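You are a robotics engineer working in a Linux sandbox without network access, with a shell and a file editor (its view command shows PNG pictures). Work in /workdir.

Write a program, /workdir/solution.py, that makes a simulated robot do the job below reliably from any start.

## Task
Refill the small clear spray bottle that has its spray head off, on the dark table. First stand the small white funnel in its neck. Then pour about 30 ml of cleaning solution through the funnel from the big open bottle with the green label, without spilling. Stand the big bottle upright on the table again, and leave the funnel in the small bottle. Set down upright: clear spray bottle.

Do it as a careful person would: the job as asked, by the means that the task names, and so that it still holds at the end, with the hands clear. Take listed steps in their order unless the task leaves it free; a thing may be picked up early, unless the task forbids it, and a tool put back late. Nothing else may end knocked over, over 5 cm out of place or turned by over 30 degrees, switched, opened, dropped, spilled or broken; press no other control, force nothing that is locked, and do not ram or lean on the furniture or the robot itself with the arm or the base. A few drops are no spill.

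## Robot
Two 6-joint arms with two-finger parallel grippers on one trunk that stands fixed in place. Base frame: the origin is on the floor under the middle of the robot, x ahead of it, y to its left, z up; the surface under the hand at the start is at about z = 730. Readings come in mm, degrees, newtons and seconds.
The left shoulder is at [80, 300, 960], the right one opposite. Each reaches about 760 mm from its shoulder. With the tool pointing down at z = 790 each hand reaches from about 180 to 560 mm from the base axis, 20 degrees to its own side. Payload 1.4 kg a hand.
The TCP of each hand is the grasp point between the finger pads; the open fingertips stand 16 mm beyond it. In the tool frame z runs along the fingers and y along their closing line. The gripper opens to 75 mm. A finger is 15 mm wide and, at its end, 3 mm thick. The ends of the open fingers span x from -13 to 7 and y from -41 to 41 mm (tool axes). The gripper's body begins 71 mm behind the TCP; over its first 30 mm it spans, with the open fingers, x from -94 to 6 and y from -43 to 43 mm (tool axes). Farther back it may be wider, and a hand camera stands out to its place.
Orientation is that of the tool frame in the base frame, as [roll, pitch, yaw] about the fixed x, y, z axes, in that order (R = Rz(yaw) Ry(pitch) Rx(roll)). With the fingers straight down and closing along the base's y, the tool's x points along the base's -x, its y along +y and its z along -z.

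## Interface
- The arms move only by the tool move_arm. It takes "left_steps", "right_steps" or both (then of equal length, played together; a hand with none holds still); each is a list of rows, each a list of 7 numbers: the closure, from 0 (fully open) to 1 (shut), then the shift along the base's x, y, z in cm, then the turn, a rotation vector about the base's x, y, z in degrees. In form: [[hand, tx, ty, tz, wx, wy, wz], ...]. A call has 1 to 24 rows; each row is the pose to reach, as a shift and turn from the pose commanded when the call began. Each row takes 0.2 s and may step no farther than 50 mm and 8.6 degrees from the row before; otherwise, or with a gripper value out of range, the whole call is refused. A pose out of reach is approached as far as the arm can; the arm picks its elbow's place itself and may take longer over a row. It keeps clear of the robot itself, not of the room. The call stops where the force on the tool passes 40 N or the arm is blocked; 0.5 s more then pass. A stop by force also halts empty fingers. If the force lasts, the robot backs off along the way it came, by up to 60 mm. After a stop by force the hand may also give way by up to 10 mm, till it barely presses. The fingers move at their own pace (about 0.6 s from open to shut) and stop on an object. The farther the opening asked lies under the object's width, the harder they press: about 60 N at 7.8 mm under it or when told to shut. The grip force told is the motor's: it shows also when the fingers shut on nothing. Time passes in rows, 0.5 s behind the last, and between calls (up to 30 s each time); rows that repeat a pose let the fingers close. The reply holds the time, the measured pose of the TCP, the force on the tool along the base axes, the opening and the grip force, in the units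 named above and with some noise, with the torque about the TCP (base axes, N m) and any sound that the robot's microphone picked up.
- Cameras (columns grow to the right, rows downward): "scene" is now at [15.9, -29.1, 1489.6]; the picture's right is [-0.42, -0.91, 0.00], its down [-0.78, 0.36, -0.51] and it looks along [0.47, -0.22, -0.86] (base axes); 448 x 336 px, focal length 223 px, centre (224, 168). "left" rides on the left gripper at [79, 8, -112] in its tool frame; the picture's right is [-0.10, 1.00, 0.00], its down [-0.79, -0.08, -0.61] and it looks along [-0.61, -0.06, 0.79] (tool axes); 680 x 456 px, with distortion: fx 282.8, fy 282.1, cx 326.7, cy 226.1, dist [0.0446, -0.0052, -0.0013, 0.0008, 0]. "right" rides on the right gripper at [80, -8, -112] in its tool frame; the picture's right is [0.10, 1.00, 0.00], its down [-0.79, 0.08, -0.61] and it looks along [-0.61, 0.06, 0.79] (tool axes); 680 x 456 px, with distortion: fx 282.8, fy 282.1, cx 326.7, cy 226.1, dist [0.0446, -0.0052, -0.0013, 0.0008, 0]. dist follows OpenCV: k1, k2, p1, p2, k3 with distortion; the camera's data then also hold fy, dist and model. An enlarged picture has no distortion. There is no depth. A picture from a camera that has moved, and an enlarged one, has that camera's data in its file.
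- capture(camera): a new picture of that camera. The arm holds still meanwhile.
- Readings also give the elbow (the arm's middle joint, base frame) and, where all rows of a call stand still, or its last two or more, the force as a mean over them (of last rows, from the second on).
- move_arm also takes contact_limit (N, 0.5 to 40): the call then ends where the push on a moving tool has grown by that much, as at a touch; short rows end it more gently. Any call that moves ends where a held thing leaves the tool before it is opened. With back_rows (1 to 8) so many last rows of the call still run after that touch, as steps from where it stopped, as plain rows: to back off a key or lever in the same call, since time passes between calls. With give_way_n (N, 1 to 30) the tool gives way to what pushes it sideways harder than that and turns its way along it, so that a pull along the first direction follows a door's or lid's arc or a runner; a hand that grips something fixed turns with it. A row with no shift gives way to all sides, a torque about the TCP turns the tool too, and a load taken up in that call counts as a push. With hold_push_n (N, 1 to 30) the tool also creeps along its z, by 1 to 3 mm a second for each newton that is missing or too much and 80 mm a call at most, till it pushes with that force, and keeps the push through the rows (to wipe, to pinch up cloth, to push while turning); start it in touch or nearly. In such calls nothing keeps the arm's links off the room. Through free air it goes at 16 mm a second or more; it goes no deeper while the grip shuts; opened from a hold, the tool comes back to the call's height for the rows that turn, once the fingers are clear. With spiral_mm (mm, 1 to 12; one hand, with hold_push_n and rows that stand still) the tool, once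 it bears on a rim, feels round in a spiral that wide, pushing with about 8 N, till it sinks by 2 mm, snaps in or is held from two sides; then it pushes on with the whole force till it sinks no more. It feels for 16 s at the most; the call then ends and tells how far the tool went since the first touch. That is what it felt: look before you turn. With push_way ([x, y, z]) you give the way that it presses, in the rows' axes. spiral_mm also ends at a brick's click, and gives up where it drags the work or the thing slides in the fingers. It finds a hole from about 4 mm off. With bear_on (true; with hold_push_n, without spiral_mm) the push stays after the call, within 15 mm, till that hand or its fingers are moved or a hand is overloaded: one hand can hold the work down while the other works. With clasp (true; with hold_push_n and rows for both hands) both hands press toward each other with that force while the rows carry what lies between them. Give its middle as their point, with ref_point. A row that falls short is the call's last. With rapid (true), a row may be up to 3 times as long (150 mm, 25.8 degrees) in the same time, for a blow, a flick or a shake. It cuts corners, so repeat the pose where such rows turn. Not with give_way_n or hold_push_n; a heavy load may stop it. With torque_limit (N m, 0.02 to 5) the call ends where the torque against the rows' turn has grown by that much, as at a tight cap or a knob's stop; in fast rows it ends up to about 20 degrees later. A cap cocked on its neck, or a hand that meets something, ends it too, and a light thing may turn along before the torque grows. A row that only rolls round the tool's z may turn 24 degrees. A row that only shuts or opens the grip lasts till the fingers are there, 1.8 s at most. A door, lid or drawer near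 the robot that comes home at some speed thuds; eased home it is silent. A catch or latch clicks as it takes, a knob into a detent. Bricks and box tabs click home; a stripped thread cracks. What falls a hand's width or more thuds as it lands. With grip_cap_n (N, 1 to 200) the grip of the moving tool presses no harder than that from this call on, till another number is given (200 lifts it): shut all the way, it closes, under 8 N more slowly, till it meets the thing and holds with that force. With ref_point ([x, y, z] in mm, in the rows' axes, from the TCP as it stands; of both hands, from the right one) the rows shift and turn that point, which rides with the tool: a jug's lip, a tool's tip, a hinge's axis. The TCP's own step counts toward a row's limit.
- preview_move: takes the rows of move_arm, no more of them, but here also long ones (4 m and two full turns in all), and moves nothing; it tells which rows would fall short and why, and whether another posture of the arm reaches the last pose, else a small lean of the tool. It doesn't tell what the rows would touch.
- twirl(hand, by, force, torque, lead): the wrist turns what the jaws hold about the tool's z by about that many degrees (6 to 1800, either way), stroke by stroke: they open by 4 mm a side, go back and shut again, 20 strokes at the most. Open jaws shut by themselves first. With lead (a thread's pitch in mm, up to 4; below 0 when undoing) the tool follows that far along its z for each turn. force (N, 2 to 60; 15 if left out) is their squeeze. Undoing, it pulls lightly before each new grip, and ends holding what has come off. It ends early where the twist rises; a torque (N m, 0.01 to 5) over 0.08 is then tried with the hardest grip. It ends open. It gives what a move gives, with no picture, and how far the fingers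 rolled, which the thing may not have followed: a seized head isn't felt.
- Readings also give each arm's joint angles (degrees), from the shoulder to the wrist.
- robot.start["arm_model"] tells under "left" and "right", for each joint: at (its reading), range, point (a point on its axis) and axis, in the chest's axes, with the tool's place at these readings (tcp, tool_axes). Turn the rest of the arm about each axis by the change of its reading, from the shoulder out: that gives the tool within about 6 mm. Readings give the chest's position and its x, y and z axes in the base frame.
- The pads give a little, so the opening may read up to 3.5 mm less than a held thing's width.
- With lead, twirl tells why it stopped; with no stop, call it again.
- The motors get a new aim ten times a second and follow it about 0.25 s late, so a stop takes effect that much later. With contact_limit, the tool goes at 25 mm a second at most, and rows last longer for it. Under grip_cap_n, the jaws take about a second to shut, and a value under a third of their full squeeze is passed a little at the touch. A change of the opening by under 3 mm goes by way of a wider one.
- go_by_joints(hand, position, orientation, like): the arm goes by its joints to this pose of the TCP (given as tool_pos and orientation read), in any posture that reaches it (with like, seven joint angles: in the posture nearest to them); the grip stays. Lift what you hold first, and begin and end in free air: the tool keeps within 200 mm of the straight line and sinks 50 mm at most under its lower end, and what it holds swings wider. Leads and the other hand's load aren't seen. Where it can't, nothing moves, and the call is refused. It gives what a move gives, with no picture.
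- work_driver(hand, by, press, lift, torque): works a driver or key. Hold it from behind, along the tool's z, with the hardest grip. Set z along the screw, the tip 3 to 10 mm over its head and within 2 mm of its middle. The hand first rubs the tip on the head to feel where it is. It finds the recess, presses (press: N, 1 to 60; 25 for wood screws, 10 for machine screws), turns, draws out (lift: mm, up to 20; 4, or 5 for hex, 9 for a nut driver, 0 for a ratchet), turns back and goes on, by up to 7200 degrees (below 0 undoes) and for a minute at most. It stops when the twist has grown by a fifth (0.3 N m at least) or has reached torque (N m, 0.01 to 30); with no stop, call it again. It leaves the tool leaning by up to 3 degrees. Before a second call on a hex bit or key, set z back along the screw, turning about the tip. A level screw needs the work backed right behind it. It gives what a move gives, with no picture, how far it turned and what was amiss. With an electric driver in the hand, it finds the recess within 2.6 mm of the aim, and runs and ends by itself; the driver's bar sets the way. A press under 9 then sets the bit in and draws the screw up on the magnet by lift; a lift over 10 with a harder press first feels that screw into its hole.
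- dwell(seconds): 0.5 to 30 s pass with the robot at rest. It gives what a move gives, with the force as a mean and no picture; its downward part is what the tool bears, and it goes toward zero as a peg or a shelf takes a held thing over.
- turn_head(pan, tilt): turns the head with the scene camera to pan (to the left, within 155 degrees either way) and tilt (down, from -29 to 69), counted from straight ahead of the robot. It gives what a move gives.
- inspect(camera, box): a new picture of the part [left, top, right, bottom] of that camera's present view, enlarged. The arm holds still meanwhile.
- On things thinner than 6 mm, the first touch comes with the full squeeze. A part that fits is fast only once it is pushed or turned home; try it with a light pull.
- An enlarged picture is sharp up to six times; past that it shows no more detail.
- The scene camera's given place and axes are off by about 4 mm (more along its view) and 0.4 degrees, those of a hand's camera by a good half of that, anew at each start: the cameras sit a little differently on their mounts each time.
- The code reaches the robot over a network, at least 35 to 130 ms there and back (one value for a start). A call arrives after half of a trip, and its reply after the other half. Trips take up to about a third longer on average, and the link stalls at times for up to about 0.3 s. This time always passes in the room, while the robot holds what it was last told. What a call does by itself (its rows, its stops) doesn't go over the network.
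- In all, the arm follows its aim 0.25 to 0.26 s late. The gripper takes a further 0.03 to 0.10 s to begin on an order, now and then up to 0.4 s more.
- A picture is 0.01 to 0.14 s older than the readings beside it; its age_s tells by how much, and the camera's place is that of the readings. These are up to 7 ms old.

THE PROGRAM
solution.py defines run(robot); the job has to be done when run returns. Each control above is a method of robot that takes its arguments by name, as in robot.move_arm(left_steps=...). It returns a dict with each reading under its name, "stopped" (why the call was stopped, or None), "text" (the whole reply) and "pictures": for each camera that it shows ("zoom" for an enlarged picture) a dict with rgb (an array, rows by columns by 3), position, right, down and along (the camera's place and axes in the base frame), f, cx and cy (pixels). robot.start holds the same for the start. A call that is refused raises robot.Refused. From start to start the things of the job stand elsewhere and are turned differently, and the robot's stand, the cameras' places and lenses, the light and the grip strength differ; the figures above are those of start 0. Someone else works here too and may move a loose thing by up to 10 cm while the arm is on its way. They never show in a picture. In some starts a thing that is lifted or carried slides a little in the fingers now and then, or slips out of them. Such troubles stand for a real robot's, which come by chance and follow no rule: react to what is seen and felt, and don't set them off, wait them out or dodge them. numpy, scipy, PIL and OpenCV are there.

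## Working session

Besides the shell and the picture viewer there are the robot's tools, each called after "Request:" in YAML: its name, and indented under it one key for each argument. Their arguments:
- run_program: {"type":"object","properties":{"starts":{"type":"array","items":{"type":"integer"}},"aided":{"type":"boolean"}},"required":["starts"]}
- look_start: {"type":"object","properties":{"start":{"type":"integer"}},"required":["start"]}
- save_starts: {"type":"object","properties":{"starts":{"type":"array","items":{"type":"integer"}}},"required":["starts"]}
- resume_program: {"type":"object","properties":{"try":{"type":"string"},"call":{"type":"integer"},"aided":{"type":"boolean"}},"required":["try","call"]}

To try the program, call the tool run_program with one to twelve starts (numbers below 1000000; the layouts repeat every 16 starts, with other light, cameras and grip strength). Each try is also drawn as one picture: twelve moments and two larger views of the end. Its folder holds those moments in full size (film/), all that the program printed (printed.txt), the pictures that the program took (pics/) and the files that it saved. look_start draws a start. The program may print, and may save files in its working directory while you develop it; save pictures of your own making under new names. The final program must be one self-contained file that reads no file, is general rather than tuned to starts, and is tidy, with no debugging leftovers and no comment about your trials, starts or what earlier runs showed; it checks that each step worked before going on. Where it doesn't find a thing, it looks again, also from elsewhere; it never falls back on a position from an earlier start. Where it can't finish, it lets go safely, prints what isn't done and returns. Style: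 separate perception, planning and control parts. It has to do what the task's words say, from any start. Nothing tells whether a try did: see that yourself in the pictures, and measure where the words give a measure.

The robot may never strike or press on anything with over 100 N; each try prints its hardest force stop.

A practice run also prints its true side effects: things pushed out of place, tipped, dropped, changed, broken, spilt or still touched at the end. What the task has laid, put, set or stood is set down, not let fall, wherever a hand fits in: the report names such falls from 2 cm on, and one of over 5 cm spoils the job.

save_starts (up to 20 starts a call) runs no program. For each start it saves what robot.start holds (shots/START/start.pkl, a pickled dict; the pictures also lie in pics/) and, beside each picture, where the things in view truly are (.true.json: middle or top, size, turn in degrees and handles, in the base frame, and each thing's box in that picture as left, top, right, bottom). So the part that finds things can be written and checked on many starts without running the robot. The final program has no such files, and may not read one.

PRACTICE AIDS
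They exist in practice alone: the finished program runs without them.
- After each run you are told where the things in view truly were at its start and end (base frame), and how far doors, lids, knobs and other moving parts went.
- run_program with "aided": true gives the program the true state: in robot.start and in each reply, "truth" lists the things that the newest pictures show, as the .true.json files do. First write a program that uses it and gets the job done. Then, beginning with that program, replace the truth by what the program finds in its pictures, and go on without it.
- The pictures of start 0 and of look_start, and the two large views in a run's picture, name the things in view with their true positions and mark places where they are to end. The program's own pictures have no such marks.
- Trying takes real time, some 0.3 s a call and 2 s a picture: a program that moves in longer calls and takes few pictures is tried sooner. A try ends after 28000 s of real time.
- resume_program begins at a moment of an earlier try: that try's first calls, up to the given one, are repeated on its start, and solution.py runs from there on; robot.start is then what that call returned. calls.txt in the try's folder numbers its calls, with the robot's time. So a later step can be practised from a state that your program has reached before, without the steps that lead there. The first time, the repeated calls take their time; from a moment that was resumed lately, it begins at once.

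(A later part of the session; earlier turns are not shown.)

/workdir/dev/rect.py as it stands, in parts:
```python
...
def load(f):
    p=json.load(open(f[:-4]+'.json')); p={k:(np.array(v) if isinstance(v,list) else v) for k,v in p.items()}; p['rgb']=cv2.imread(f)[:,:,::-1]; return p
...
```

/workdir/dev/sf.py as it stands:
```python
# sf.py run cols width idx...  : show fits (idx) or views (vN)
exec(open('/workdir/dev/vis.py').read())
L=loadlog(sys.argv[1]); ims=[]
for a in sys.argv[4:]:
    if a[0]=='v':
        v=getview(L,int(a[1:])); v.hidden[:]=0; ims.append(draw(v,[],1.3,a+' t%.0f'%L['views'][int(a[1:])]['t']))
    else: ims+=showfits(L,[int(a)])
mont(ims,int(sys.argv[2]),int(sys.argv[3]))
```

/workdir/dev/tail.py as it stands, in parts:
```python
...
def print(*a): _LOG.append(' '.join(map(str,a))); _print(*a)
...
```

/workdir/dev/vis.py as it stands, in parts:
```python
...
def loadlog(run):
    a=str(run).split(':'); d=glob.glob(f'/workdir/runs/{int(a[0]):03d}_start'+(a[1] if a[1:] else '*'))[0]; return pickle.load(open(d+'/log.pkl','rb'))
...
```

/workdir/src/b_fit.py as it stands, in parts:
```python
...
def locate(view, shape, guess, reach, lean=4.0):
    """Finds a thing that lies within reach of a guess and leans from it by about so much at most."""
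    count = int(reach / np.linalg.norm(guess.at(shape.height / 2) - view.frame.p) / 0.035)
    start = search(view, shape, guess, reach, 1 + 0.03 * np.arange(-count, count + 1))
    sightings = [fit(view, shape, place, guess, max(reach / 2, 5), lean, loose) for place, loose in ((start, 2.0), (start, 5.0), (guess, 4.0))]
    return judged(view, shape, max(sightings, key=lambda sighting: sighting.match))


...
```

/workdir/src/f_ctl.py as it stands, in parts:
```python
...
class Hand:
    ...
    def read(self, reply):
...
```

```bash
cd /workdir; cat src/a_head.py src/b_fit.py
```

```text
"""Stand the funnel in the open spray bottle and pour 30 ml of solution through it.

Units are millimetres and degrees; places are in the robot's base frame.
The file has four parts: perception, planning, control and the job itself.
"""
from contextlib import suppress
from dataclasses import dataclass, replace

import cv2
import numpy as np
from scipy import ndimage
from scipy.spatial import cKDTree
from scipy.spatial.transform import Rotation

TABLE_Z = 730.0
UP = np.array([0.0, 0.0, 1.0])


def unit(v):
    v = np.asarray(v, float)
    return v / np.maximum(np.linalg.norm(v, axis=-1, keepdims=True), 1e-9)


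def turn(vector):
    """Rotation matrix of a rotation vector."""
    return Rotation.from_rotvec(np.asarray(vector, float), degrees=True).as_matrix()


def turn_vector(matrix):
    return Rotation.from_matrix(matrix).as_rotvec(degrees=True)


def turn_between(a, b):
    """Rotation vector of the shortest turn that takes direction a to direction b."""
    return unit(np.cross(a, b)) * angle_between(a, b)


def angle_between(a, b):
    return float(np.degrees(np.arctan2(np.linalg.norm(np.cross(a, b)), np.dot(a, b))))


def heading(yaw):
    return np.array([np.cos(np.radians(yaw)), np.sin(np.radians(yaw)), 0.0])


def yaw_of(v):
    return float(np.degrees(np.arctan2(v[1], v[0])))


def across(axis):
    """Two unit vectors square to an axis and to each other."""
    first = unit(np.cross(axis, np.eye(3)[np.argmin(np.abs(axis))]))
    return first, np.cross(axis, first)


@dataclass
class Pose:
    """A rigid frame: its origin and its axes (columns)."""
    p: np.ndarray
    R: np.ndarray

    def out(self, local):
        return np.asarray(local, float) @ self.R.T + self.p

    def into(self, point):
        return (np.asarray(point, float) - self.p) @ self.R

    def shifted(self, shift):
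        return Pose(self.p + shift, self.R)

    def turned(self, vector, about):
        R = turn(vector)
        return Pose(about + R @ (self.p - about), R @ self.R)

    def near(self, other, distance, angle):
        return np.linalg.norm(self.p - other.p) < distance and np.linalg.norm(turn_vector(self.R @ other.R.T)) < angle

    def toward(self, other, part):
        return Pose(self.p + part * (other.p - self.p), turn(part * turn_vector(other.R @ self.R.T)) @ self.R)


@dataclass
class Place:
    """Where a round thing is: the middle of its foot and the way of its axis."""
    foot: np.ndarray
    axis: np.ndarray

    def at(self, height):
        return self.foot + height * self.axis

    @property
    def upright(self):
        return self.axis[2] > 0.9

    def out_of(self, frame):
        return Place(frame.out(self.foot), frame.R @ self.axis)

    def into(self, frame):
        return Place(frame.into(self.foot), self.axis @ frame.R)


def standing(xy):
    return Place(np.array([xy[0], xy[1], TABLE_Z]), UP)


def tool_axes(yaw, pitch):
    """Axes of a tool that heads along yaw and points down by pitch, its fingers level."""
    return turn([0, 0, yaw]) @ turn([0, pitch - 90, 0]) @ np.diag([-1.0, 1.0, -1.0])


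# ======================================================================================
# Perception
# ======================================================================================

class View:
    """An enlarged (and so undistorted) picture with its camera."""

    def __init__(self, picture):
        self.rgb = np.asarray(picture["rgb"], np.float32)
        self.size = self.rgb.shape[1::-1]
        axes = np.array([picture["right"], picture["down"], picture["along"]], float).T
        self.frame = Pose(np.array(picture["position"], float), Rotation.from_matrix(axes).as_matrix())
        self.f = float(picture["f"])
        self.centre = np.array([picture["cx"], picture["cy"]], float) - 0.5
        self.hidden = np.zeros(self.rgb.shape[:2], np.uint8)
        self._tones = {}

    def project(self, points):
        local = self.frame.into(points)
        return self.centre + self.f * local[..., :2] / np.maximum(local[..., 2:], 1.0)

    def ray(self, pixels):
        flat = (np.asarray(pixels, float) - self.centre) / self.f
        return unit(np.concatenate([flat, np.ones_like(flat[..., :1])], -1) @ self.frame.R.T)

    def on_level(self, pixels, z):
        ray = self.ray(pixels)
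        return self.frame.p + ray * ((z - self.frame.p[2]) / np.minimum(ray[..., 2:], -1e-3))

    def scale(self, point):
        """Pixels to the millimetre at a point."""
        return self.f / max(self.frame.into(point)[2], 1.0)

    def hide(self, points, margin=0.0):
        """Marks the hull of some points as covered by something else."""
        local = self.frame.into(points)
        points = points[local[:, 2] > 15]
        if len(points) > 2:
            hull = cv2.convexHull(np.clip(self.project(points), -2e4, 2e4).astype(np.int32))
            cv2.fillConvexPoly(self.hidden, hull, 1)
            width = int(2 * margin * self.scale(points.mean(0)))
            if width > 0:
                cv2.polylines(self.hidden, [hull], True, 1, width)

    def hide_balls(self, centres, radii):
        for centre, radius in zip(centres, radii):
            way = centre - self.frame.p
            if self.frame.into(centre)[2] > radius + 15:
                self.hide(circle(centre, unit(way), radius, 16))

    def sees(self, pixels, border=2):
        inside = np.all((pixels >= border) & (pixels <= np.array(self.size) - 1 - border), -1)
        return inside & (sample(self.hidden, pixels, cv2.INTER_NEAREST) == 0)

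    def tones(self, blur):
        """Log brightness and the green-to-red tint, in which the table is lowest."""
        if blur not in self._tones:
            logs = np.log(cv2.GaussianBlur(self.rgb, (0, 0), blur) + 12)
            self._tones[blur] = np.dstack([logs @ np.float32([0.25, 0.65, 0.1]), logs[..., 1] - logs[..., 0]])
        return self._tones[blur]


def joined(tiles, overview):
    """One view from rows of views that lie edge to edge, each brought to the overview's exposure."""
    def exposed(tile):
        low, high = np.round(overview.project(tile.frame.p + tile.ray([(0, 0), tile.size]) * 1000)).astype(int).clip(0)
        return tile.rgb * np.median(overview.rgb[low[1]:high[1], low[0]:high[0]] + 1, (0, 1)) / np.median(tile.rgb + 1, (0, 1))

    view = tiles[0][0]
    view.rgb = np.vstack([np.hstack([exposed(tile) for tile in row]) for row in tiles]).astype(np.float32)
    view.size, view.hidden = view.rgb.shape[1::-1], np.zeros(view.rgb.shape[:2], np.uint8)
    return view


def sample(image, pixels, method=cv2.INTER_LINEAR):
    """Values of an image at an array of pixel places."""
    flat = np.asarray(pixels, np.float32).reshape(-1, 2)
    padded = np.pad(flat, ((0, 1024 - len(flat) % 1024), (0, 0))).reshape(-1, 1024, 2)
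    values = cv2.remap(image, padded, None, method, borderMode=cv2.BORDER_REPLICATE)
    return values.reshape(-1, *image.shape[2:])[:len(flat)].reshape(np.shape(pixels)[:-1] + image.shape[2:])


def circle(centre, axis, radius, count):
    first, second = across(axis)
    angles = np.linspace(0, 2 * np.pi, count, endpoint=False)[:, None]
    return centre + radius * (np.cos(angles) * first + np.sin(angles) * second)


def bottle_profile(radius, heel, shoulder, neck_radius, neck_foot):
    """(radius, height) along a bottle's body: round heel, straight wall, round shoulder."""
    angles = np.radians(np.linspace(0, 90, 9))
    foot = np.c_[radius - heel + heel * np.sin(angles), heel - heel * np.cos(angles)][::2]
    top = np.c_[neck_radius + (radius - neck_radius) * np.cos(angles), shoulder + (neck_foot - shoulder) * np.sin(angles)]
    return np.vstack([foot, top])


class Shape:
    """A round thing as convex parts from its foot up; seen from above, a part hides those below it.

    A part is a profile of (radius, height) and the rings that show on it.
    A ring with a radius below zero is lighter outside than inside.
    """

    def __init__(self, name, *parts):
        self.name = name
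        self.parts = [(np.array(profile, float), rings) for profile, rings in parts]
        self.profile = np.vstack([profile for profile, _ in self.parts])
        self.radius, self.height = self.profile.max(0)

    def surface(self, place, profile=None, count=12):
        profile = self.profile if profile is None else np.asarray(profile, float)
        spokes = circle(0, place.axis, 1, count)
        return (place.foot + profile[:, None, :1] * spokes + profile[:, None, 1:] * place.axis).reshape(-1, 3)

    def loop(self, view, place, profile):
        """The closed border of a convex piece in a view, as points and as pixels."""
        points = self.surface(place, profile, 72)
        pixels = view.project(points)
        hull = cv2.convexHull(pixels.astype(np.float32), returnPoints=False)[:, 0]
        return points[np.r_[hull, hull[0]]], pixels[np.r_[hull, hull[0]]]

    def outline(self, view, place, count=160):
        """Points of the edges that the thing shows in a view, with their outward normals there."""
        borders = [self.loop(view, place, profile) for profile, _ in self.parts]
        loops = [(index, None, *border) for index, border in enumerate(borders)]
        loops += [(index, ring, *self.loop(view, place, [ring])) for index, (_, rings) in enumerate(self.parts) for ring in rings]
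        step = sum(np.linalg.norm(np.diff(loop[3], axis=0), axis=1).sum() for loop in loops) / count
        margin = 0.5 * view.scale(place.foot)
        all_points, all_normals = [], []
        for index, ring, points, pixels in loops:
            sides = np.diff(pixels, axis=0)
            run = np.r_[0, np.cumsum(np.linalg.norm(sides, axis=1))]
            marks = np.arange(0, run[-1], max(step, 1e-3))
            side = np.searchsorted(run, marks, "right") - 1
            part = ((marks - run[side]) / np.maximum(run[side + 1] - run[side], 1e-9))[:, None]
            spots = points[side] * (1 - part) + points[side + 1] * part
            normals = unit(sides[side][:, ::-1] * [1, -1]) * (np.sign(ring[0]) if ring else 1)
            keep = np.abs(depth_inside(borders[index][1], view.project(spots))) > (margin if ring else -1)
            for _, border in borders[index + 1:]:
                keep &= depth_inside(border, view.project(spots)) < -margin
            all_points.append(spots[keep])
            all_normals.append(normals[keep])
        return np.vstack(all_points), np.vstack(all_normals)

    def hide(self, view, place, margin=1.0):
        for profile, _ in self.parts:
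            view.hide(self.surface(place, profile, 24), margin)


def hide_nearer(view, things, place):
    """Marks as covered those of some (shape, place) that are nearer to the camera than a place."""
    for shape, other in things:
        if np.linalg.norm(other.foot - view.frame.p) < np.linalg.norm(place.foot - view.frame.p):
            shape.hide(view, other, 2.0)


def depth_inside(border, points):
    """How far flat points lie inside a closed convex border (below zero outside)."""
    normals = unit(np.diff(border, axis=0)[:, ::-1] * [1, -1])
    return np.min(np.sum(border[:-1] * normals, 1) - points @ normals.T, axis=-1)


SEAT = 68.0  # height of the funnel's tip in the spray bottle
SMALL_BODY = (bottle_profile(19.15, 5, 68, 8.7, 80), [(18.2, 1.2), (-14.9, 1.0)])
CONE = np.array([(5.8, 24), (25.7, 53.2), (26.15, 60)])

FUNNEL = Shape("funnel", ([(5.2, 0), (5.8, 24)], []), (CONE, [(26.3, 60)]))
SMALL = Shape("spray bottle", SMALL_BODY, ([(9.9, 80.7), (9.1, 91.5), (8.7, 94)], []))
READY = Shape("spray bottle with the funnel", SMALL_BODY, (CONE + [0, SEAT], [(26.3, 60 + SEAT)]))
READY_BOTTLE, READY_FUNNEL = Shape("bottle's body", READY.parts[0]), Shape("funnel's cone", READY.parts[1])
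FILLED_BOTTLE = Shape("filled bottle's body", (SMALL_BODY[0], []))  # liquid hides the rings of the foot
BIG = Shape("solution bottle", (bottle_profile(32, 5.7, 118.2, 10.5, 139.5), []), ([(11.9, 140.5), (11, 153), (10.35, 155.5)], []))
CAPPED = Shape("capped bottle", (bottle_profile(16, 3, 69, 8.5, 78), [(15, 1.5)]), ([(10.5, 80), (10.5, 93), (5.5, 113)], []))


class Fingertips:
    """The outer edges of both fingers as the hand's own camera sees them, to be fitted like a shape."""

    name, height = "fingertips", 0.0
    EDGE = [(1.7, 16.0), (2.7, 14.6), (3.5, 11.8), (5.0, 3.2), (7.4, -10.0)]

    def __init__(self, tool, opening):
        edge = np.array(self.EDGE)
        marks = np.interp(np.arange(30), [0, 4, 8, 18, 29], np.arange(5))
        y, z = (np.interp(marks, np.arange(5), column) for column in edge.T)
        self.points = np.vstack([tool.out(np.c_[np.full(30, 5.0), side * (opening / 2 + y), z]) for side in (-1, 1)])
        self.place = Place(self.points.mean(0), UP)

    def outline(self, view, place, count=None):
        points = self.points + place.foot - self.place.foot
        edges = view.project(points).reshape(2, -1, 2)
        normals = unit(np.gradient(edges, axis=1)[..., ::-1] * [1, -1])
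        inward = np.sign(np.sum(normals[:, -1] * (edges[::-1, -1] - edges[:, -1]), 1))
        return points, (normals * inward[:, None, None]).reshape(-1, 2)


def edge_strength(tones, slope, blur):
    """How much a change of tones, per pixel outward, looks like a thing's border: 0 to 1.

    The things are lighter than the table and darker than the walls.
    """
    bright, tint = -slope[..., 0] * blur, -slope[..., 1] * blur
    step = np.maximum(bright, -bright * np.clip(2 * tones[..., 0] - 8.9, 0.5, 1.2)) + 1.5 * np.clip(tint, -0.005, 0.03)
    step = np.maximum(step, 0)
    return step ** 2 / (step ** 2 + 0.045 ** 2), step


EDGE_WAYS = np.array([heading(yaw)[:2] for yaw in range(0, 360, 20)], np.float32)
UNSEEN = 0.3


def edge_maps(view, shrink, spread):
    """For each way that a border may face, how much each pixel of a shrunk view looks like one."""
    tones = cv2.resize(view.tones(0.8 / shrink), None, fx=shrink, fy=shrink, interpolation=cv2.INTER_AREA)
    slopes = np.stack(np.gradient(tones, axis=(1, 0)), -1)
    free = cv2.resize(view.hidden, tones.shape[1::-1], interpolation=cv2.INTER_NEAREST) == 0
    maps = [cv2.dilate(edge_strength(tones, slopes @ way, 1.0)[0], np.ones((spread, spread))) for way in EDGE_WAYS]
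    return np.where(free, maps, np.float32(UNSEEN))


def search(view, shape, guess, reach, distances=(1.0,)):
    """Slides a thing's outline over a view, up to reach from a guess. Returns the best place."""
    middle = guess.at(shape.height / 2)
    shrink = min(1.0, 1.1 / view.scale(middle))
    span = int(reach * view.scale(middle) * shrink) + 1
    maps = np.pad(edge_maps(view, shrink, 2), ((0, 0), (2 * span,) * 2, (2 * span,) * 2), constant_values=UNSEEN)
    best = (-1.0, guess)
    for distance in distances:
        place = Place(guess.foot + (distance - 1) * (middle - view.frame.p), guess.axis)
        points, normals = shape.outline(view, place, 110)
        pixels = np.round((view.project(points) + 0.5) * shrink).astype(int) + span
        total = np.zeros((2 * span + 1, 2 * span + 1), np.float32)
        for (u, v), way in zip(pixels, np.argmax(normals @ EDGE_WAYS.T, 1)):
            window = maps[way, max(v, 0):v + 2 * span + 1, max(u, 0):u + 2 * span + 1]
            total += window if window.shape == total.shape and min(u, v) >= 0 else UNSEEN
        v, u = np.unravel_index(np.argmax(total), total.shape)
        if total[v, u] / len(points) > best[0]:
            shift = np.array([u - span, v - span, 0]) / shrink / view.scale(place.at(shape.height / 2))
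            best = (total[v, u] / len(points), Place(place.foot + view.frame.R @ shift, guess.axis))
    return best[1]


@dataclass
class Sighting:
    """A fitted place, the share of the outline in sight and the share of that found as edges."""
    place: Place
    seen: float
    match: float

    @property
    def good(self):
        return self.seen > 0.25 and self.match > 0.5

    @property
    def weight(self):
        """The match, marked down where much is hidden."""
        return self.match * min(self.seen + 0.3, 1)


def locate(view, shape, guess, reach, lean=4.0):
    """Finds a thing that lies within reach of a guess and leans from it by about so much at most."""
    count = int(reach / np.linalg.norm(guess.at(shape.height / 2) - view.frame.p) / 0.035)
    start = search(view, shape, guess, reach, 1 + 0.03 * np.arange(-count, count + 1))
    sightings = [fit(view, shape, place, guess, max(reach / 2, 5), lean, loose) for place, loose in ((start, 2.0), (start, 5.0), (guess, 4.0))]
    return judged(view, shape, max(sightings, key=lambda sighting: sighting.match))


def fit_apart(view, ready):
    """Sightings of the spray bottle and of the funnel, which may lean in its neck, from their common place."""
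    hidden, view.hidden = view.hidden, view.hidden.copy()
    funnel = fit(view, READY_FUNNEL, ready, ready, 3, 5, loose=3.0)
    READY_FUNNEL.hide(view, funnel.place)
    bottle = fit(view, READY_BOTTLE, ready, ready, 3, 2, loose=1.5)
    if bottle.match < 0.75:
        bottle = fit(view, FILLED_BOTTLE, ready, ready, 3, 2, loose=1.5)
    view.hidden = hidden
    return bottle, funnel


def judged(view, shape, sighting):
    """A sighting whose match allows for a funnel that leans in the neck."""
    if shape is not READY:
        return sighting
    return replace(sighting, match=max(sighting.match, np.mean([part.match for part in fit_apart(view, sighting.place)])))


def fit(view, shape, start, prior, shift_sd, tilt_sd, loose=2.5):
    """Moves a thing's outline from start onto the edges of a view, held weakly to a prior place."""
    place = start
    stiffness = 1 / np.r_[np.broadcast_to(shift_sd, 3), np.radians([tilt_sd] * 3)] ** 2
    scale = view.scale(start.at(shape.height / 2))
    seen = match = 0.0
    for width in np.r_[np.geomspace(max(loose * scale, 1.5), 1.0, 9), 0.8, 0.8]:
        points, normals = shape.outline(view, place)
        pixels = view.project(points)
        keep = view.sees(pixels)
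        seen = keep.mean()
        if keep.sum() < 15:
            return Sighting(place, seen, 0.0)
        points, normals, pixels = points[keep], normals[keep], pixels[keep]
        offsets, strength = edges_along(view, pixels, normals, width)
        likely = strength * np.exp(-0.5 * (offsets / width) ** 2)
        chosen = np.argmax(likely, 1)[:, None]
        miss = np.take_along_axis(offsets, chosen, 1)[:, 0]
        weight = np.take_along_axis(likely, chosen, 1)[:, 0]
        match = float(np.mean(np.max(np.minimum(2 * strength, 1) * (np.abs(offsets) < max(1.0, 0.35 * scale)), 1)))
        local = view.frame.into(points)
        pull = np.c_[normals, -np.sum(normals * local[:, :2], 1) / local[:, 2]] * (view.f / local[:, 2:])
        pull = pull @ view.frame.R.T
        middle = place.at(shape.height / 2)
        jacobian = np.c_[pull, np.cross(points - middle, pull)]
        weight = weight / (1.5 * width) ** 2
        back = np.r_[prior.at(shape.height / 2) - middle, np.cross(place.axis, prior.axis)]
        step = np.linalg.solve((jacobian.T * weight) @ jacobian + np.diag(stiffness),
                               jacobian.T @ (weight * miss) + stiffness * back)
        axis = turn(np.degrees(step[3:])) @ place.axis
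        place = Place(middle + step[:3] - axis * shape.height / 2, axis)
    return Sighting(place, float(seen), match)


def edges_along(view, pixels, normals, width):
    """Edges on lines through pixels along normals: their offsets and strengths (0 between edges)."""
    blur = 0.8 if width < 3 else 1.6
    steps = np.arange(-np.ceil(2.5 * width) - 2, np.ceil(2.5 * width) + 3)
    sideways = normals[:, ::-1] * [1, -1]
    lines = pixels[:, None] + steps[:, None] * normals[:, None]
    tones = sum(sample(view.tones(blur), lines + side * sideways[:, None]) for side in (-1.5, 0, 1.5)) / 3
    strength, step = edge_strength(tones, np.gradient(tones, axis=1), blur + 0.4)
    step = step * np.exp(tones[..., 0])
    before, here, after = step[:, :-2], step[:, 1:-1], step[:, 2:]
    peak = (here >= before) & (here > after) & view.sees(lines[:, 1:-1], 0)
    offsets = steps[1:-1] + np.clip(0.5 * (before - after) / np.minimum(before - 2 * here + after, -1e-9), -0.5, 0.5)
    return offsets, strength[:, 1:-1] * peak
```

```bash
cd /workdir; cat src/c_survey.py; python3 - <<'E'
exec(open('/workdir/dev/vis.py').read())
for r,vs in (('35:111',range(33,37)),('35:98',range(25,28))):
    L=loadlog(r)
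    for i,f in enumerate(L['fits']):
        if f['view'] in vs and f['shape']=='solution bottle': print(r,i,f['view'],f['foot'].round(),np.degrees(f['axis'][:2]).round(1),round(f['seen'],2),round(f['match'],2))
E
```

```text
def closed_hull(points):
    hull = cv2.approxPolyDP(cv2.convexHull(np.asarray(points, np.float32)), 6.0, True)
    hull = cv2.convexHull(hull)[:, 0].astype(float)
    return np.vstack([hull, hull[:1]])


def table_outline(overview):
    """The closed border (x, y) of the dark table top as far as it shows."""
    bright = overview.tones(1.0)[..., 0]
    free = overview.hidden == 0
    dark_level, light_level = np.percentile(bright[free], [12, 92])
    dark = ndimage.binary_opening((bright < 0.62 * dark_level + 0.38 * light_level) & free, iterations=3)
    labels, _ = ndimage.label(dark)
    rows, columns = np.nonzero(labels == 1 + np.argmax(np.bincount(labels[dark], minlength=2)[1:]))
    return closed_hull(overview.on_level(np.c_[columns, rows], TABLE_Z)[:, :2])


def scan_table(view, maps, shape, places, count):
    """The best few places for a thing within 20 mm of some places on the table."""
    steps = np.arange(-20, 20, 2.5)
    shifts = np.stack(np.meshgrid(steps, steps, [0.0]), -1).reshape(-1, 3)
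    found = []
    for place in places:
        points, normals = shape.outline(view, place, 80)
        pixels = np.round(view.project(points + shifts[:, None])).astype(int)
        u, v = np.clip(pixels, 0, np.array(view.size) - 1).transpose(2, 0, 1)
        ways = np.argmax(normals @ EDGE_WAYS.T, 1)
        crosswise = sum(maps[(ways + aside) % len(EDGE_WAYS), v, u] for aside in (-5, 5))  # high in any busy pattern
        scores = np.mean(maps[ways, v, u] - 0.25 * crosswise, 1)
        found.append((scores.max(), Place(place.foot + shifts[np.argmax(scores)], place.axis)))
    best = []
    for _, place in sorted(found, key=lambda pair: -pair[0]):
        rivals = [other for other in best if np.linalg.norm(place.at(shape.height / 2) - other.at(shape.height / 2)) < 45]
        if len(rivals) < 2 and all(np.linalg.norm(place.foot - other.foot) > 15 for other in rivals):
            best.append(place)
        if len(best) == count:
            break
    return best


def spots_near(view, marked, spots, height, reach, least):
    """Those of some spots near which, at a height over the table, more than a few marked pixels lie."""
    rows, columns = np.nonzero((marked & (view.hidden == 0))[::4, ::4])
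    points = view.on_level(4 * np.c_[columns, rows], TABLE_Z + height)[:, :2]
    return [spot for spot in spots if np.sum(np.linalg.norm(points - spot, axis=1) < reach) > least]


def lying(xy, yaw):
    """The place of a funnel that lies on its side, its middle over xy and its mouth toward yaw."""
    axis = turn([0, 0, yaw]) @ turn([0, 69.5, 0]) @ UP
    return Place(np.array([xy[0], xy[1], TABLE_Z + 15.5]) - 30 * axis, axis)


def lying_funnel(view, maps, spots):
    """The best sighting of a funnel on its side near some spots."""
    bright = view.tones(1.5)[..., 0]
    spots = spots_near(view, bright > np.percentile(bright[view.hidden == 0], 15) + 0.7, spots, 20, 50, 8)
    places = scan_table(view, maps, FUNNEL, [lying(spot, yaw) for spot in spots for yaw in range(0, 360, 20)], 30)
    return max((fit(view, FUNNEL, place, place, [5, 5, 2], 8, 3.0) for place in places), key=lambda sighting: sighting.weight, default=None)


def with_one_funnel(view, trials):
    """Drops the trials that go against the better guess: the funnel stands in the spray bottle, or it doesn't."""
    cones = [fit_apart(view, sighting.place)[1] for shape, sighting in trials if shape is READY and sighting.match > 0.45]
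    on_table = max((sighting.match for shape, sighting in trials if shape is FUNNEL), default=0)
    seated = any(cone.good and cone.match > max(on_table, 0.6) for cone in cones)
    return [trial for trial in trials if trial[0] not in ((FUNNEL, SMALL) if seated else (READY,))]


def things_on_table(view, spots, shapes):
    """(shape, place) of what is near some spots. The best matches are taken first and hide what is behind them."""
    maps = edge_maps(view, 1.0, 3)
    spots = spots_near(view, maps.max(0) > 0.75, spots, 40, 55, 3)
    trials = with_one_funnel(view, [
        (shape, fit(view, shape, place, place, [5, 5, 2], 1.0, 2.0)) for shape in shapes
        for place in scan_table(view, maps, shape, map(standing, spots), 6 if shape is CAPPED else 3)])
    if max((sighting.match for shape, sighting in trials if shape is FUNNEL), default=1) < 0.8:
        on_side = lying_funnel(view, maps, spots)
        trials += [(FUNNEL, on_side)] if on_side else []
    things, robot_hides = [], view.hidden
    for shape, first in sorted(trials, key=lambda trial: -trial[1].weight):
        foot, view.hidden = first.place.foot, robot_hides.copy()
        taken = any(np.linalg.norm(place.foot - foot) < 22 or other is shape is not CAPPED for other, place in things)
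        if taken or first.match < 0.45:
            continue
        hide_nearer(view, things, first.place)
        sighting = judged(view, shape, fit(view, shape, first.place, first.place, [5, 5, 2], 1.0, 1.0))
        if sighting.seen > 0.3 and sighting.match > max(0.6, 1.1 - sighting.seen):
            things.append((shape, sighting.place))
    for shape, place in things:
        shape.hide(view, place, 2.0)
    return [(shape, standing(place.foot) if place.upright else lying(place.at(30), yaw_of(place.axis))) for shape, place in things]


def litter(view, table):
    """Spots (x, y) where something light or coloured lies on the table."""
    tones = view.tones(1.5)[::3, ::3]
    plain = ndimage.median_filter(tones[::4, ::4], (13, 13, 1))
    odd = tones - cv2.resize(plain, tones.shape[1::-1])
    rows, columns = np.nonzero(((odd[..., 0] > 0.7) | (np.abs(odd[..., 1]) > 0.3)) & (view.hidden[::3, ::3] == 0))
    spots = view.on_level(3 * np.c_[columns, rows], TABLE_Z + 12)[:, :2]
    cells, counts = np.unique(np.round(spots[depth_inside(table, spots) > 12] / 14), axis=0, return_counts=True)
    return 14 * cells[counts > 3]


@dataclass
class Scene:
    """The table's border, what is on it as (shape, place), and spots of low litter."""
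    table: np.ndarray
    things: list
    litter: np.ndarray

    def place_of(self, shape):
        return next((place for other, place in self.things if other is shape), None)

    def without(self, *shapes):
        return Scene(self.table, [thing for thing in self.things if thing[0] not in shapes], self.litter)

    def including(self, shape, place):
        return Scene(self.table, self.without(shape).things + [(shape, place)], self.litter)


def read_scene(view, table, shapes):
    """What a large view shows on the table."""
    spots = np.stack(np.meshgrid(np.arange(130, 950, 40.0), np.arange(-900, 901, 40.0)), -1).reshape(-1, 2)
    things = things_on_table(view, spots[depth_inside(table, spots) > -60], (*shapes, CAPPED))
    return Scene(table, things, litter(view, table))


class Gauge:
    """Reads the level in the spray bottle: the far edge of what has turned yellow since a first view."""

    HEIGHTS = np.arange(-6, 72, 0.25)
    RADIUS = 16.3
    FAINTEST = 0.028  # least change of the green-to-blue tint that counts as liquid

    def __init__(self, view, place):
        away = unit(np.cross(np.cross(place.axis, place.foot - view.frame.p), place.axis))
        spokes = turn(np.arange(-39, 40, 3)[:, None] * place.axis) @ away
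        self.points = place.foot + self.RADIUS * spokes + self.HEIGHTS[:, None, None] * place.axis
        self.first = self.yellow(view)

    def yellow(self, view):
        logs = np.log(sample(cv2.GaussianBlur(view.rgb, (0, 0), 1), view.project(self.points)) + 8)
        return logs[..., 1] - logs[..., 2]

    def level(self, view):
        """The level in mm, or 0 where no new liquid shows."""
        change = np.median(self.yellow(view) - self.first, axis=1)
        gain = np.cumsum(change - self.FAINTEST)
        if gain.max() < 8 * self.FAINTEST:
            return 0.0
        top = np.argmax(gain)
        half = max(0.5 * np.median(change[max(top - 60, 0):top + 1]), self.FAINTEST)
        return float(self.HEIGHTS[np.argmax(np.cumsum(change - half))])
35:111 190 33 [ 775. -254.  719.] [-2.4 -3.1] 1.0 0.48
35:111 191 33 [ 768. -253.  727.] [-5.4 -2.6] 1.0 0.46
35:111 192 33 [ 763. -268.  724.] [ 0.7 -1.3] 1.0 0.14
35:111 193 34 [ 793. -257.  706.] [ 0.1 -3.6] 1.0 0.47
35:111 194 34 [ 792. -256.  707.] [-0.6 -3.5] 1.0 0.42
35:111 195 34 [ 762. -272.  725.] [-0.2  0.8] 1.0 0.14
35:111 205 36 [ 752. -268.  734.] [ 1.2 -0.4] 1.0 0.97
35:111 206 36 [792. 721. 729.] [-0.4  0.3] 1.0 0.47
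35:111 207 36 [765. 699. 730.] [ 0.4 -0.5] 0.85 0.45
35:111 222 36 [ 750. -267.  736.] [ 1.2 -0.4] 1.0 0.95
35:98 139 25 [ 778. -285.  716.] [4.9 2.8] 0.46 0.46
35:98 140 25 [ 778. -285.  716.] [4.7 2.8] 0.46 0.47
35:98 141 25 [ 778. -285.  716.] [5.  2.8] 0.46 0.46
35:98 142 26 [ 785. -286.  716.] [2.  3.4] 0.47 0.46
35:98 143 26 [ 785. -286.  716.] [2.1 3.4] 0.47 0.46
35:98 144 26 [ 780. -285.  716.] [3.9 2.6] 0.46 0.44
```

```bash
cd /workdir; python3 dev/sf.py 35:111 2 800 v33 190 v34 193; cp dev/m.png dev/m1.png; python3 dev/sf.py 35:98 2 800 v24 138 v25 139; cp dev/m.png dev/m2.png
```

```text
(no output)
```

View /workdir/dev/m1.png

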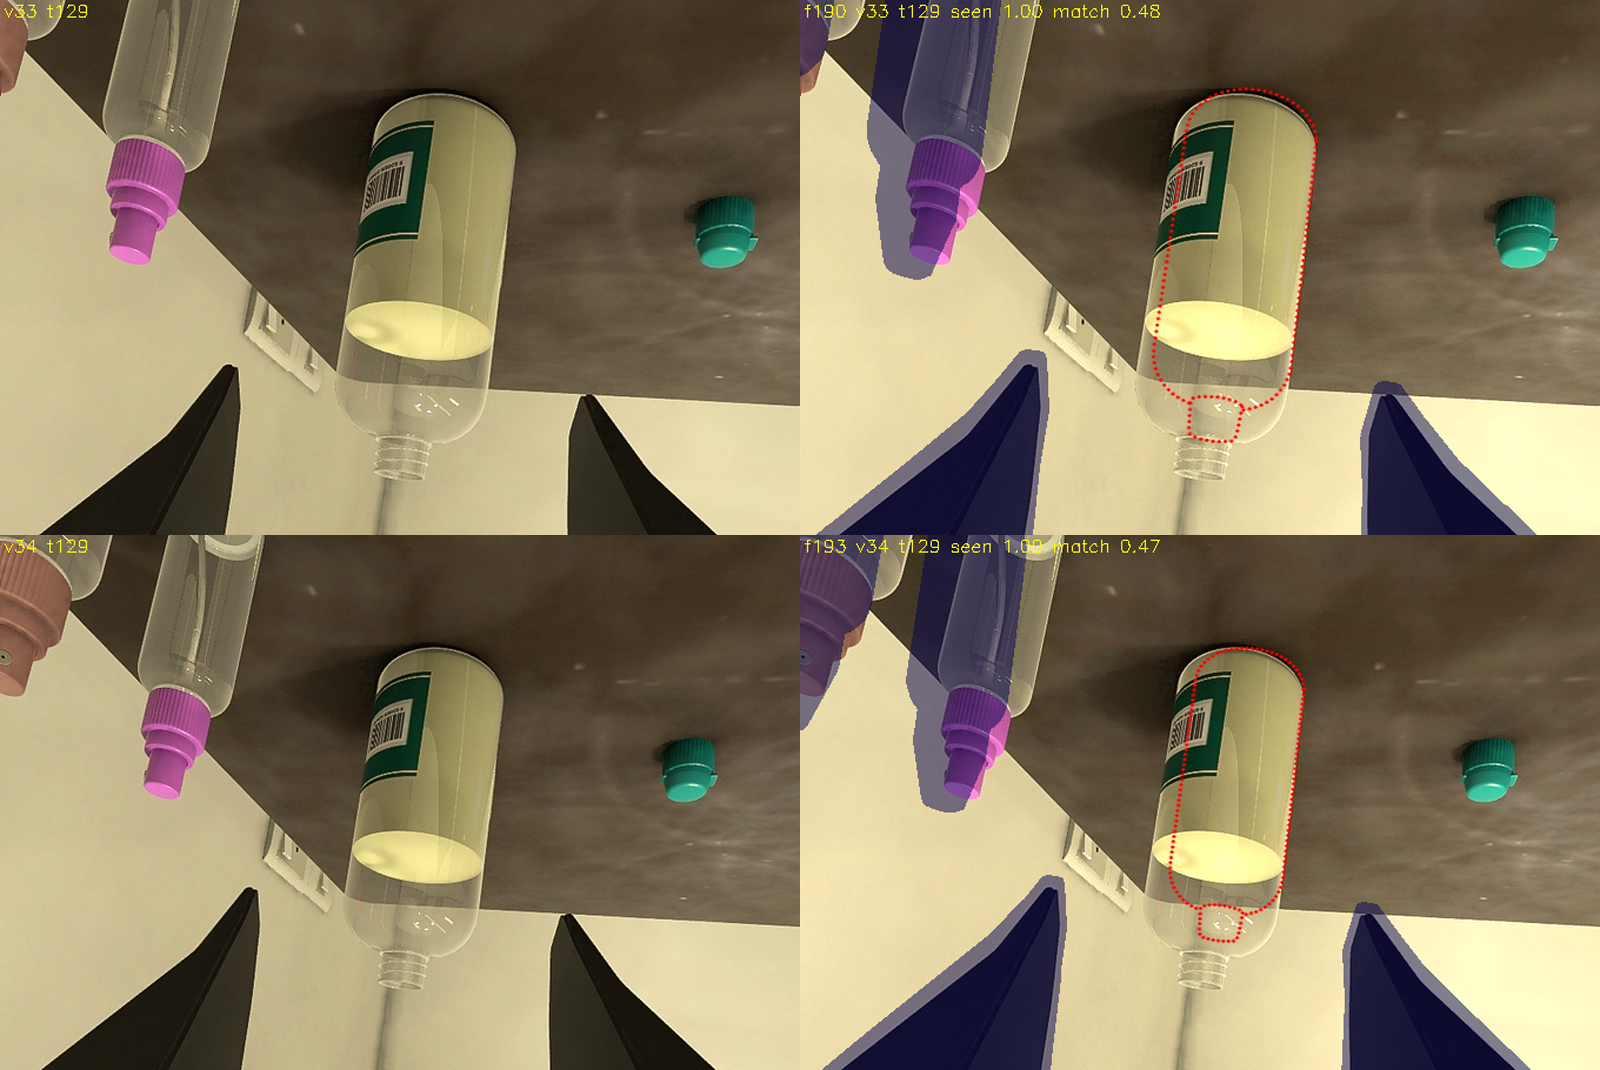

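View /workdir/dev/m2.png

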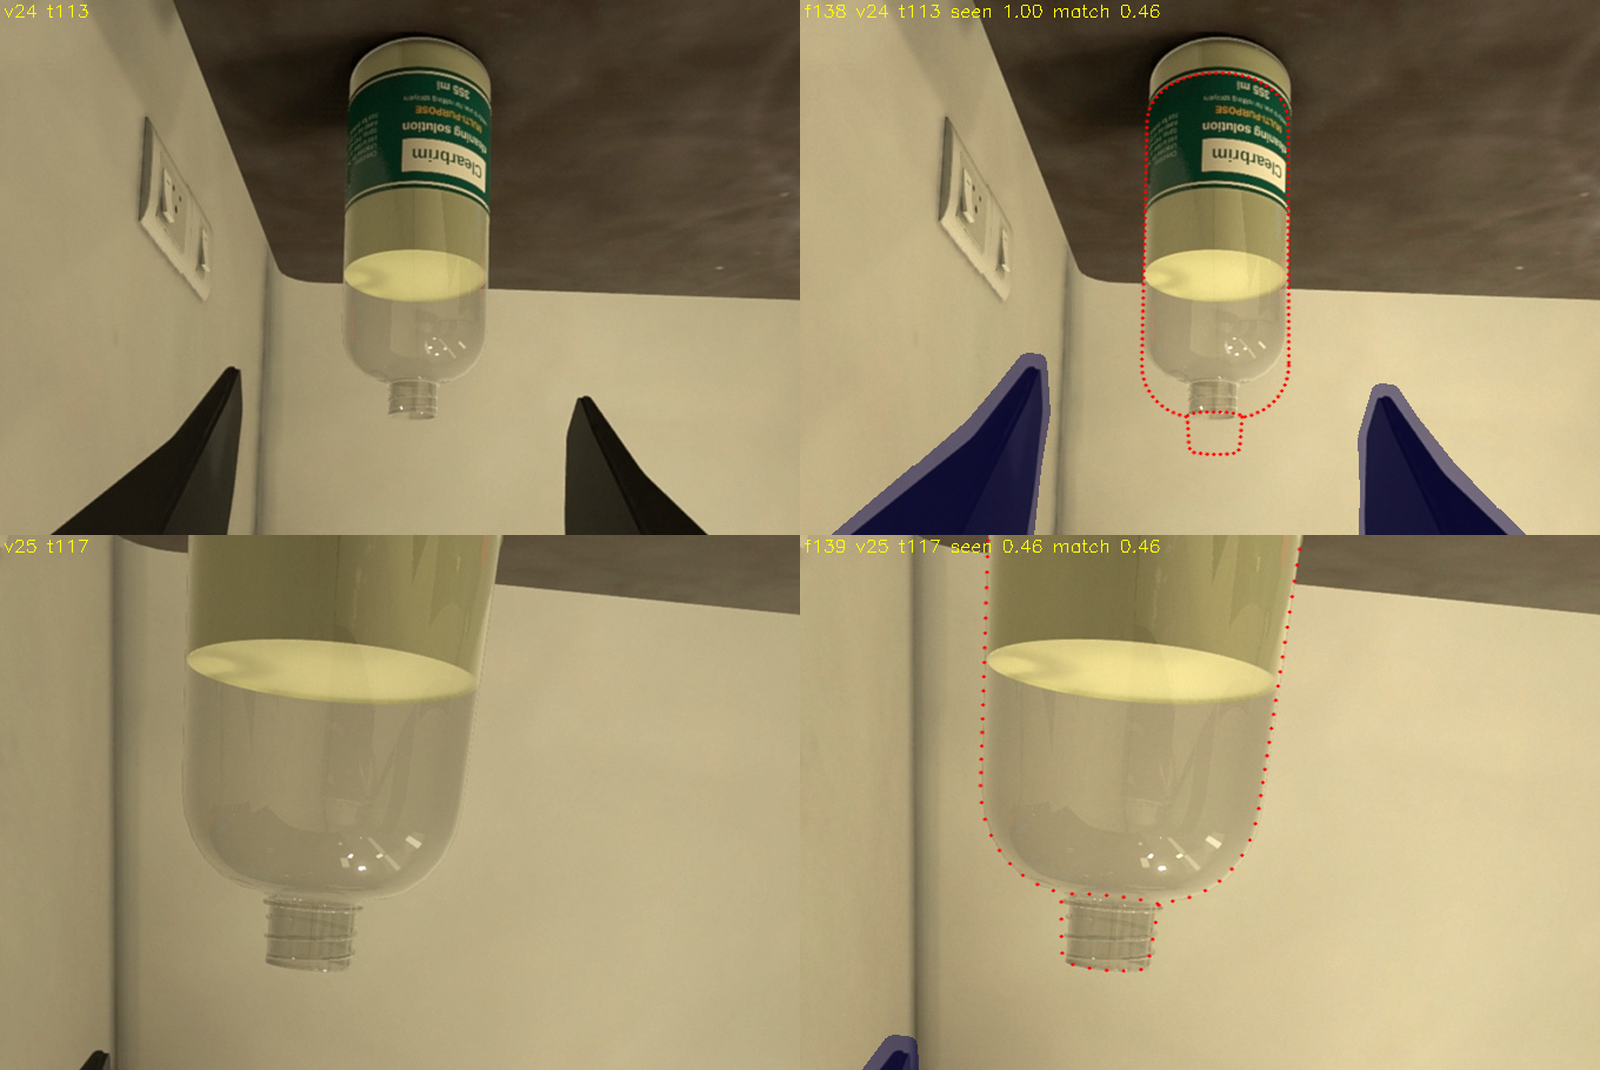

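```bash
cd /workdir; cat dev/vis.py; cat dev/ed.py; nproc; ls runs | tail -70 | tr '\n' ' '
```

```text
import json,pickle,glob,os,sys,time
exec(''.join(open(f).read() for f in sorted(glob.glob('/workdir/src/[a-y]_*.py'))))
np.set_printoptions(suppress=True,precision=2,linewidth=200)
def loadpic(f):
    p=json.load(open(f[:-4]+'.json')); p['rgb']=cv2.imread(f)[:,:,::-1]; return p
def draw(view,items,gain=1.6,label=''):
    im=np.clip(view.rgb[:,:,::-1]*gain,0,255).astype('u1').copy()
    im[view.hidden>0]=im[view.hidden>0]//2+np.uint8([40,0,0])
    for shape,place,col in items:
        P,N=shape.outline(view,place)
        for u in view.project(P):
            if np.abs(u).max()<3000: cv2.circle(im,(int(u[0]*16),int(u[1]*16)),14,col,-1,cv2.LINE_AA,4)
    cv2.putText(im,label,(3,14),0,0.5,(0,255,255),1)
    return im
def mont(ims,cols,w=600,out='/workdir/dev/m.png'):
    h=int(max(i.shape[0]*w/i.shape[1] for i in ims)); r=[]
    for i in ims:
        i=cv2.resize(i,(w,int(i.shape[0]*w/i.shape[1])),interpolation=cv2.INTER_AREA if i.shape[1]>w else cv2.INTER_CUBIC); r.append(np.pad(i,((0,h-i.shape[0]),(0,0),(0,0))))
    while len(r)%cols: r.append(np.zeros_like(r[0]))
    cv2.imwrite(out,np.vstack([np.hstack(r[i:i+cols]) for i in range(0,len(r),cols)]))
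SH={s.name:s for s in list(globals().values()) if isinstance(s,Shape)}
def loadlog(run):
    a=str(run).split(':'); d=glob.glob(f'/workdir/runs/{int(a[0]):03d}_start'+(a[1] if a[1:] else '*'))[0]; return pickle.load(open(d+'/log.pkl','rb'))
def getview(L,i,hidden=None):
    d=L['views'][i]; R=d['R']
    v=View(dict(rgb=cv2.imdecode(d['jpg'],1)[:,:,::-1],position=d['p'],right=R[:,0],down=R[:,1],along=R[:,2],f=d['f'],cx=d['centre'][0]+.5,cy=d['centre'][1]+.5))
    v.hidden=cv2.imdecode(d['hidden'] if hidden is None else hidden,0); return v
def fitshape(F):
    if F['shape']=='fingertips':
        s=Fingertips.__new__(Fingertips); s.points=F['tips']; s.place=Place(s.points.mean(0),UP); return s
    return SH[F['shape']]
def showfits(L,idx,gain=1.5):
    ims=[]
    for i in idx:
        F=L['fits'][i]; v=getview(L,F['view'],F['hidden'])
        ims.append(draw(v,[(fitshape(F),Place(F['foot'],F['axis']),(0,0,255))],gain,'f%d v%d t%.0f seen %.2f match %.2f'%(i,F['view'],L['views'][F['view']]['t'],F['seen'],F['match'])))
    return ims
def sub(f,a,b,n=1):
    f=f if '/' in f else __import__('glob').glob('/workdir/src/%s_*.py'%f)[0]
    s=open(f).read(); assert a in s,(f,a); open(f,'w').write(s.replace(a,b) if n==0 else s.replace(a,b,n))
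def cut(f,a,b,new):
    f=f if '/' in f else __import__('glob').glob('/workdir/src/%s_*.py'%f)[0]
    s=open(f).read(); i=s.index(a); j=s.index(b,i) if b else len(s); open(f,'w').write(s[:i]+new+s[j:])
2
006_start0 007_start1 008_start0 009_start0 010_start0 011_start0 012_start0 013_start0 014_start16 014_start17 014_start18 014_start19 015_start18 015_start20 015_start21 015_start22 015_start23 015_start24 015_start25 015_start26 015_start27 015_start28 015_start30 015_start31 016_start8 017_start8 018_start8 019_start8 020_start41 020_start43 021_start41 021_start43 022_start45 022_start54 022_start57 024_start45 025_start45 026_start54 027_start50 027_start59 027_start70 027_start73 028_start66 028_start67 028_start75 028_start76 029_start76 030_start76 031_start76 032_start76 033_start80 033_start81 033_start84 033_start85 033_start87 033_start90 033_start94 033_start95 034_start81 034_start85 034_start94 034_start95 035_start102 035_start105 035_start107 035_start108 035_start111 035_start97 035_start98 035_start99 
```

```bash
cd /workdir; cp -r src dev/src_ctx9; cat > dev/t40.py <<'E'
# collects all locate() calls with reach>=30 (first looks) or for the big bottle, into dev/loc.pkl
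exec(open('/workdir/dev/vis.py').read())
out=[]
for d in sorted(glob.glob('/workdir/runs/0[23]*_start*')):
    n=int(os.path.basename(d)[:3])
    if n<27 or n in(29,30,31,32) or not os.path.exists(d+'/log.pkl'): continue
    L=pickle.load(open(d+'/log.pkl','rb')); F=L['fits']
    for i in range(len(F)-2):
        a=[f['a'] for f in F[i:i+3]]
        if all(len(x)==3 for x in a) and [x[2] for x in a]==[2.0,5.0,4.0]:
            f=F[i]; reach=2*a[0][0]
            if reach>=30 or f['shape']=='solution bottle':
                out.append(dict(run=os.path.basename(d),i=i,view=L['views'][f['view']],hidden=f['hidden'],shape=f['shape'],guess=f['prior'],reach=reach,lean=a[0][1],old=max(F[i:i+3],key=lambda f:f['match'])))
for o in out: o['old']={k:o['old'][k] for k in('foot','axis','match','seen')}
pickle.dump(out,open('/workdir/dev/loc.pkl','wb')); print(len(out))
import collections
print(collections.Counter((o['shape'],o['reach']>=30) for o in out))
for s in set(o['shape'] for o in out):
  for far in (0,1):
    m=sorted(o['old']['match'] for o in out if o['shape']==s and (o['reach']>=30)==far)
    if m: print(s,far,np.round(m[:12],2),np.median(m))
E
python3 dev/t40.py
```

```text
309
Counter({('solution bottle', False): 110, ('spray bottle', True): 76, ('spray bottle with the funnel', True): 59, ('funnel', True): 35, ('solution bottle', True): 29})
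spray bottle with the funnel 1 [0.12 0.14 0.14 0.15 0.15 0.22 0.22 0.24 0.25 0.26 0.32 0.46] 0.777312159538269
solution bottle 0 [0.47 0.48 0.5  0.51 0.53 0.54 0.54 0.55 0.55 0.56 0.57 0.58] 0.698478102684021
solution bottle 1 [0.46 0.47 0.48 0.49 0.54 0.59 0.63 0.65 0.68 0.7  0.71 0.71] 0.7347185015678406
funnel 1 [0.14 0.14 0.16 0.19 0.22 0.42 0.59 0.68 0.69 0.7  0.76 0.78] 0.9491108059883118
spray bottle 1 [0.78 0.84 0.85 0.85 0.86 0.87 0.89 0.89 0.9  0.91 0.91 0.92] 0.9545454382896423
```

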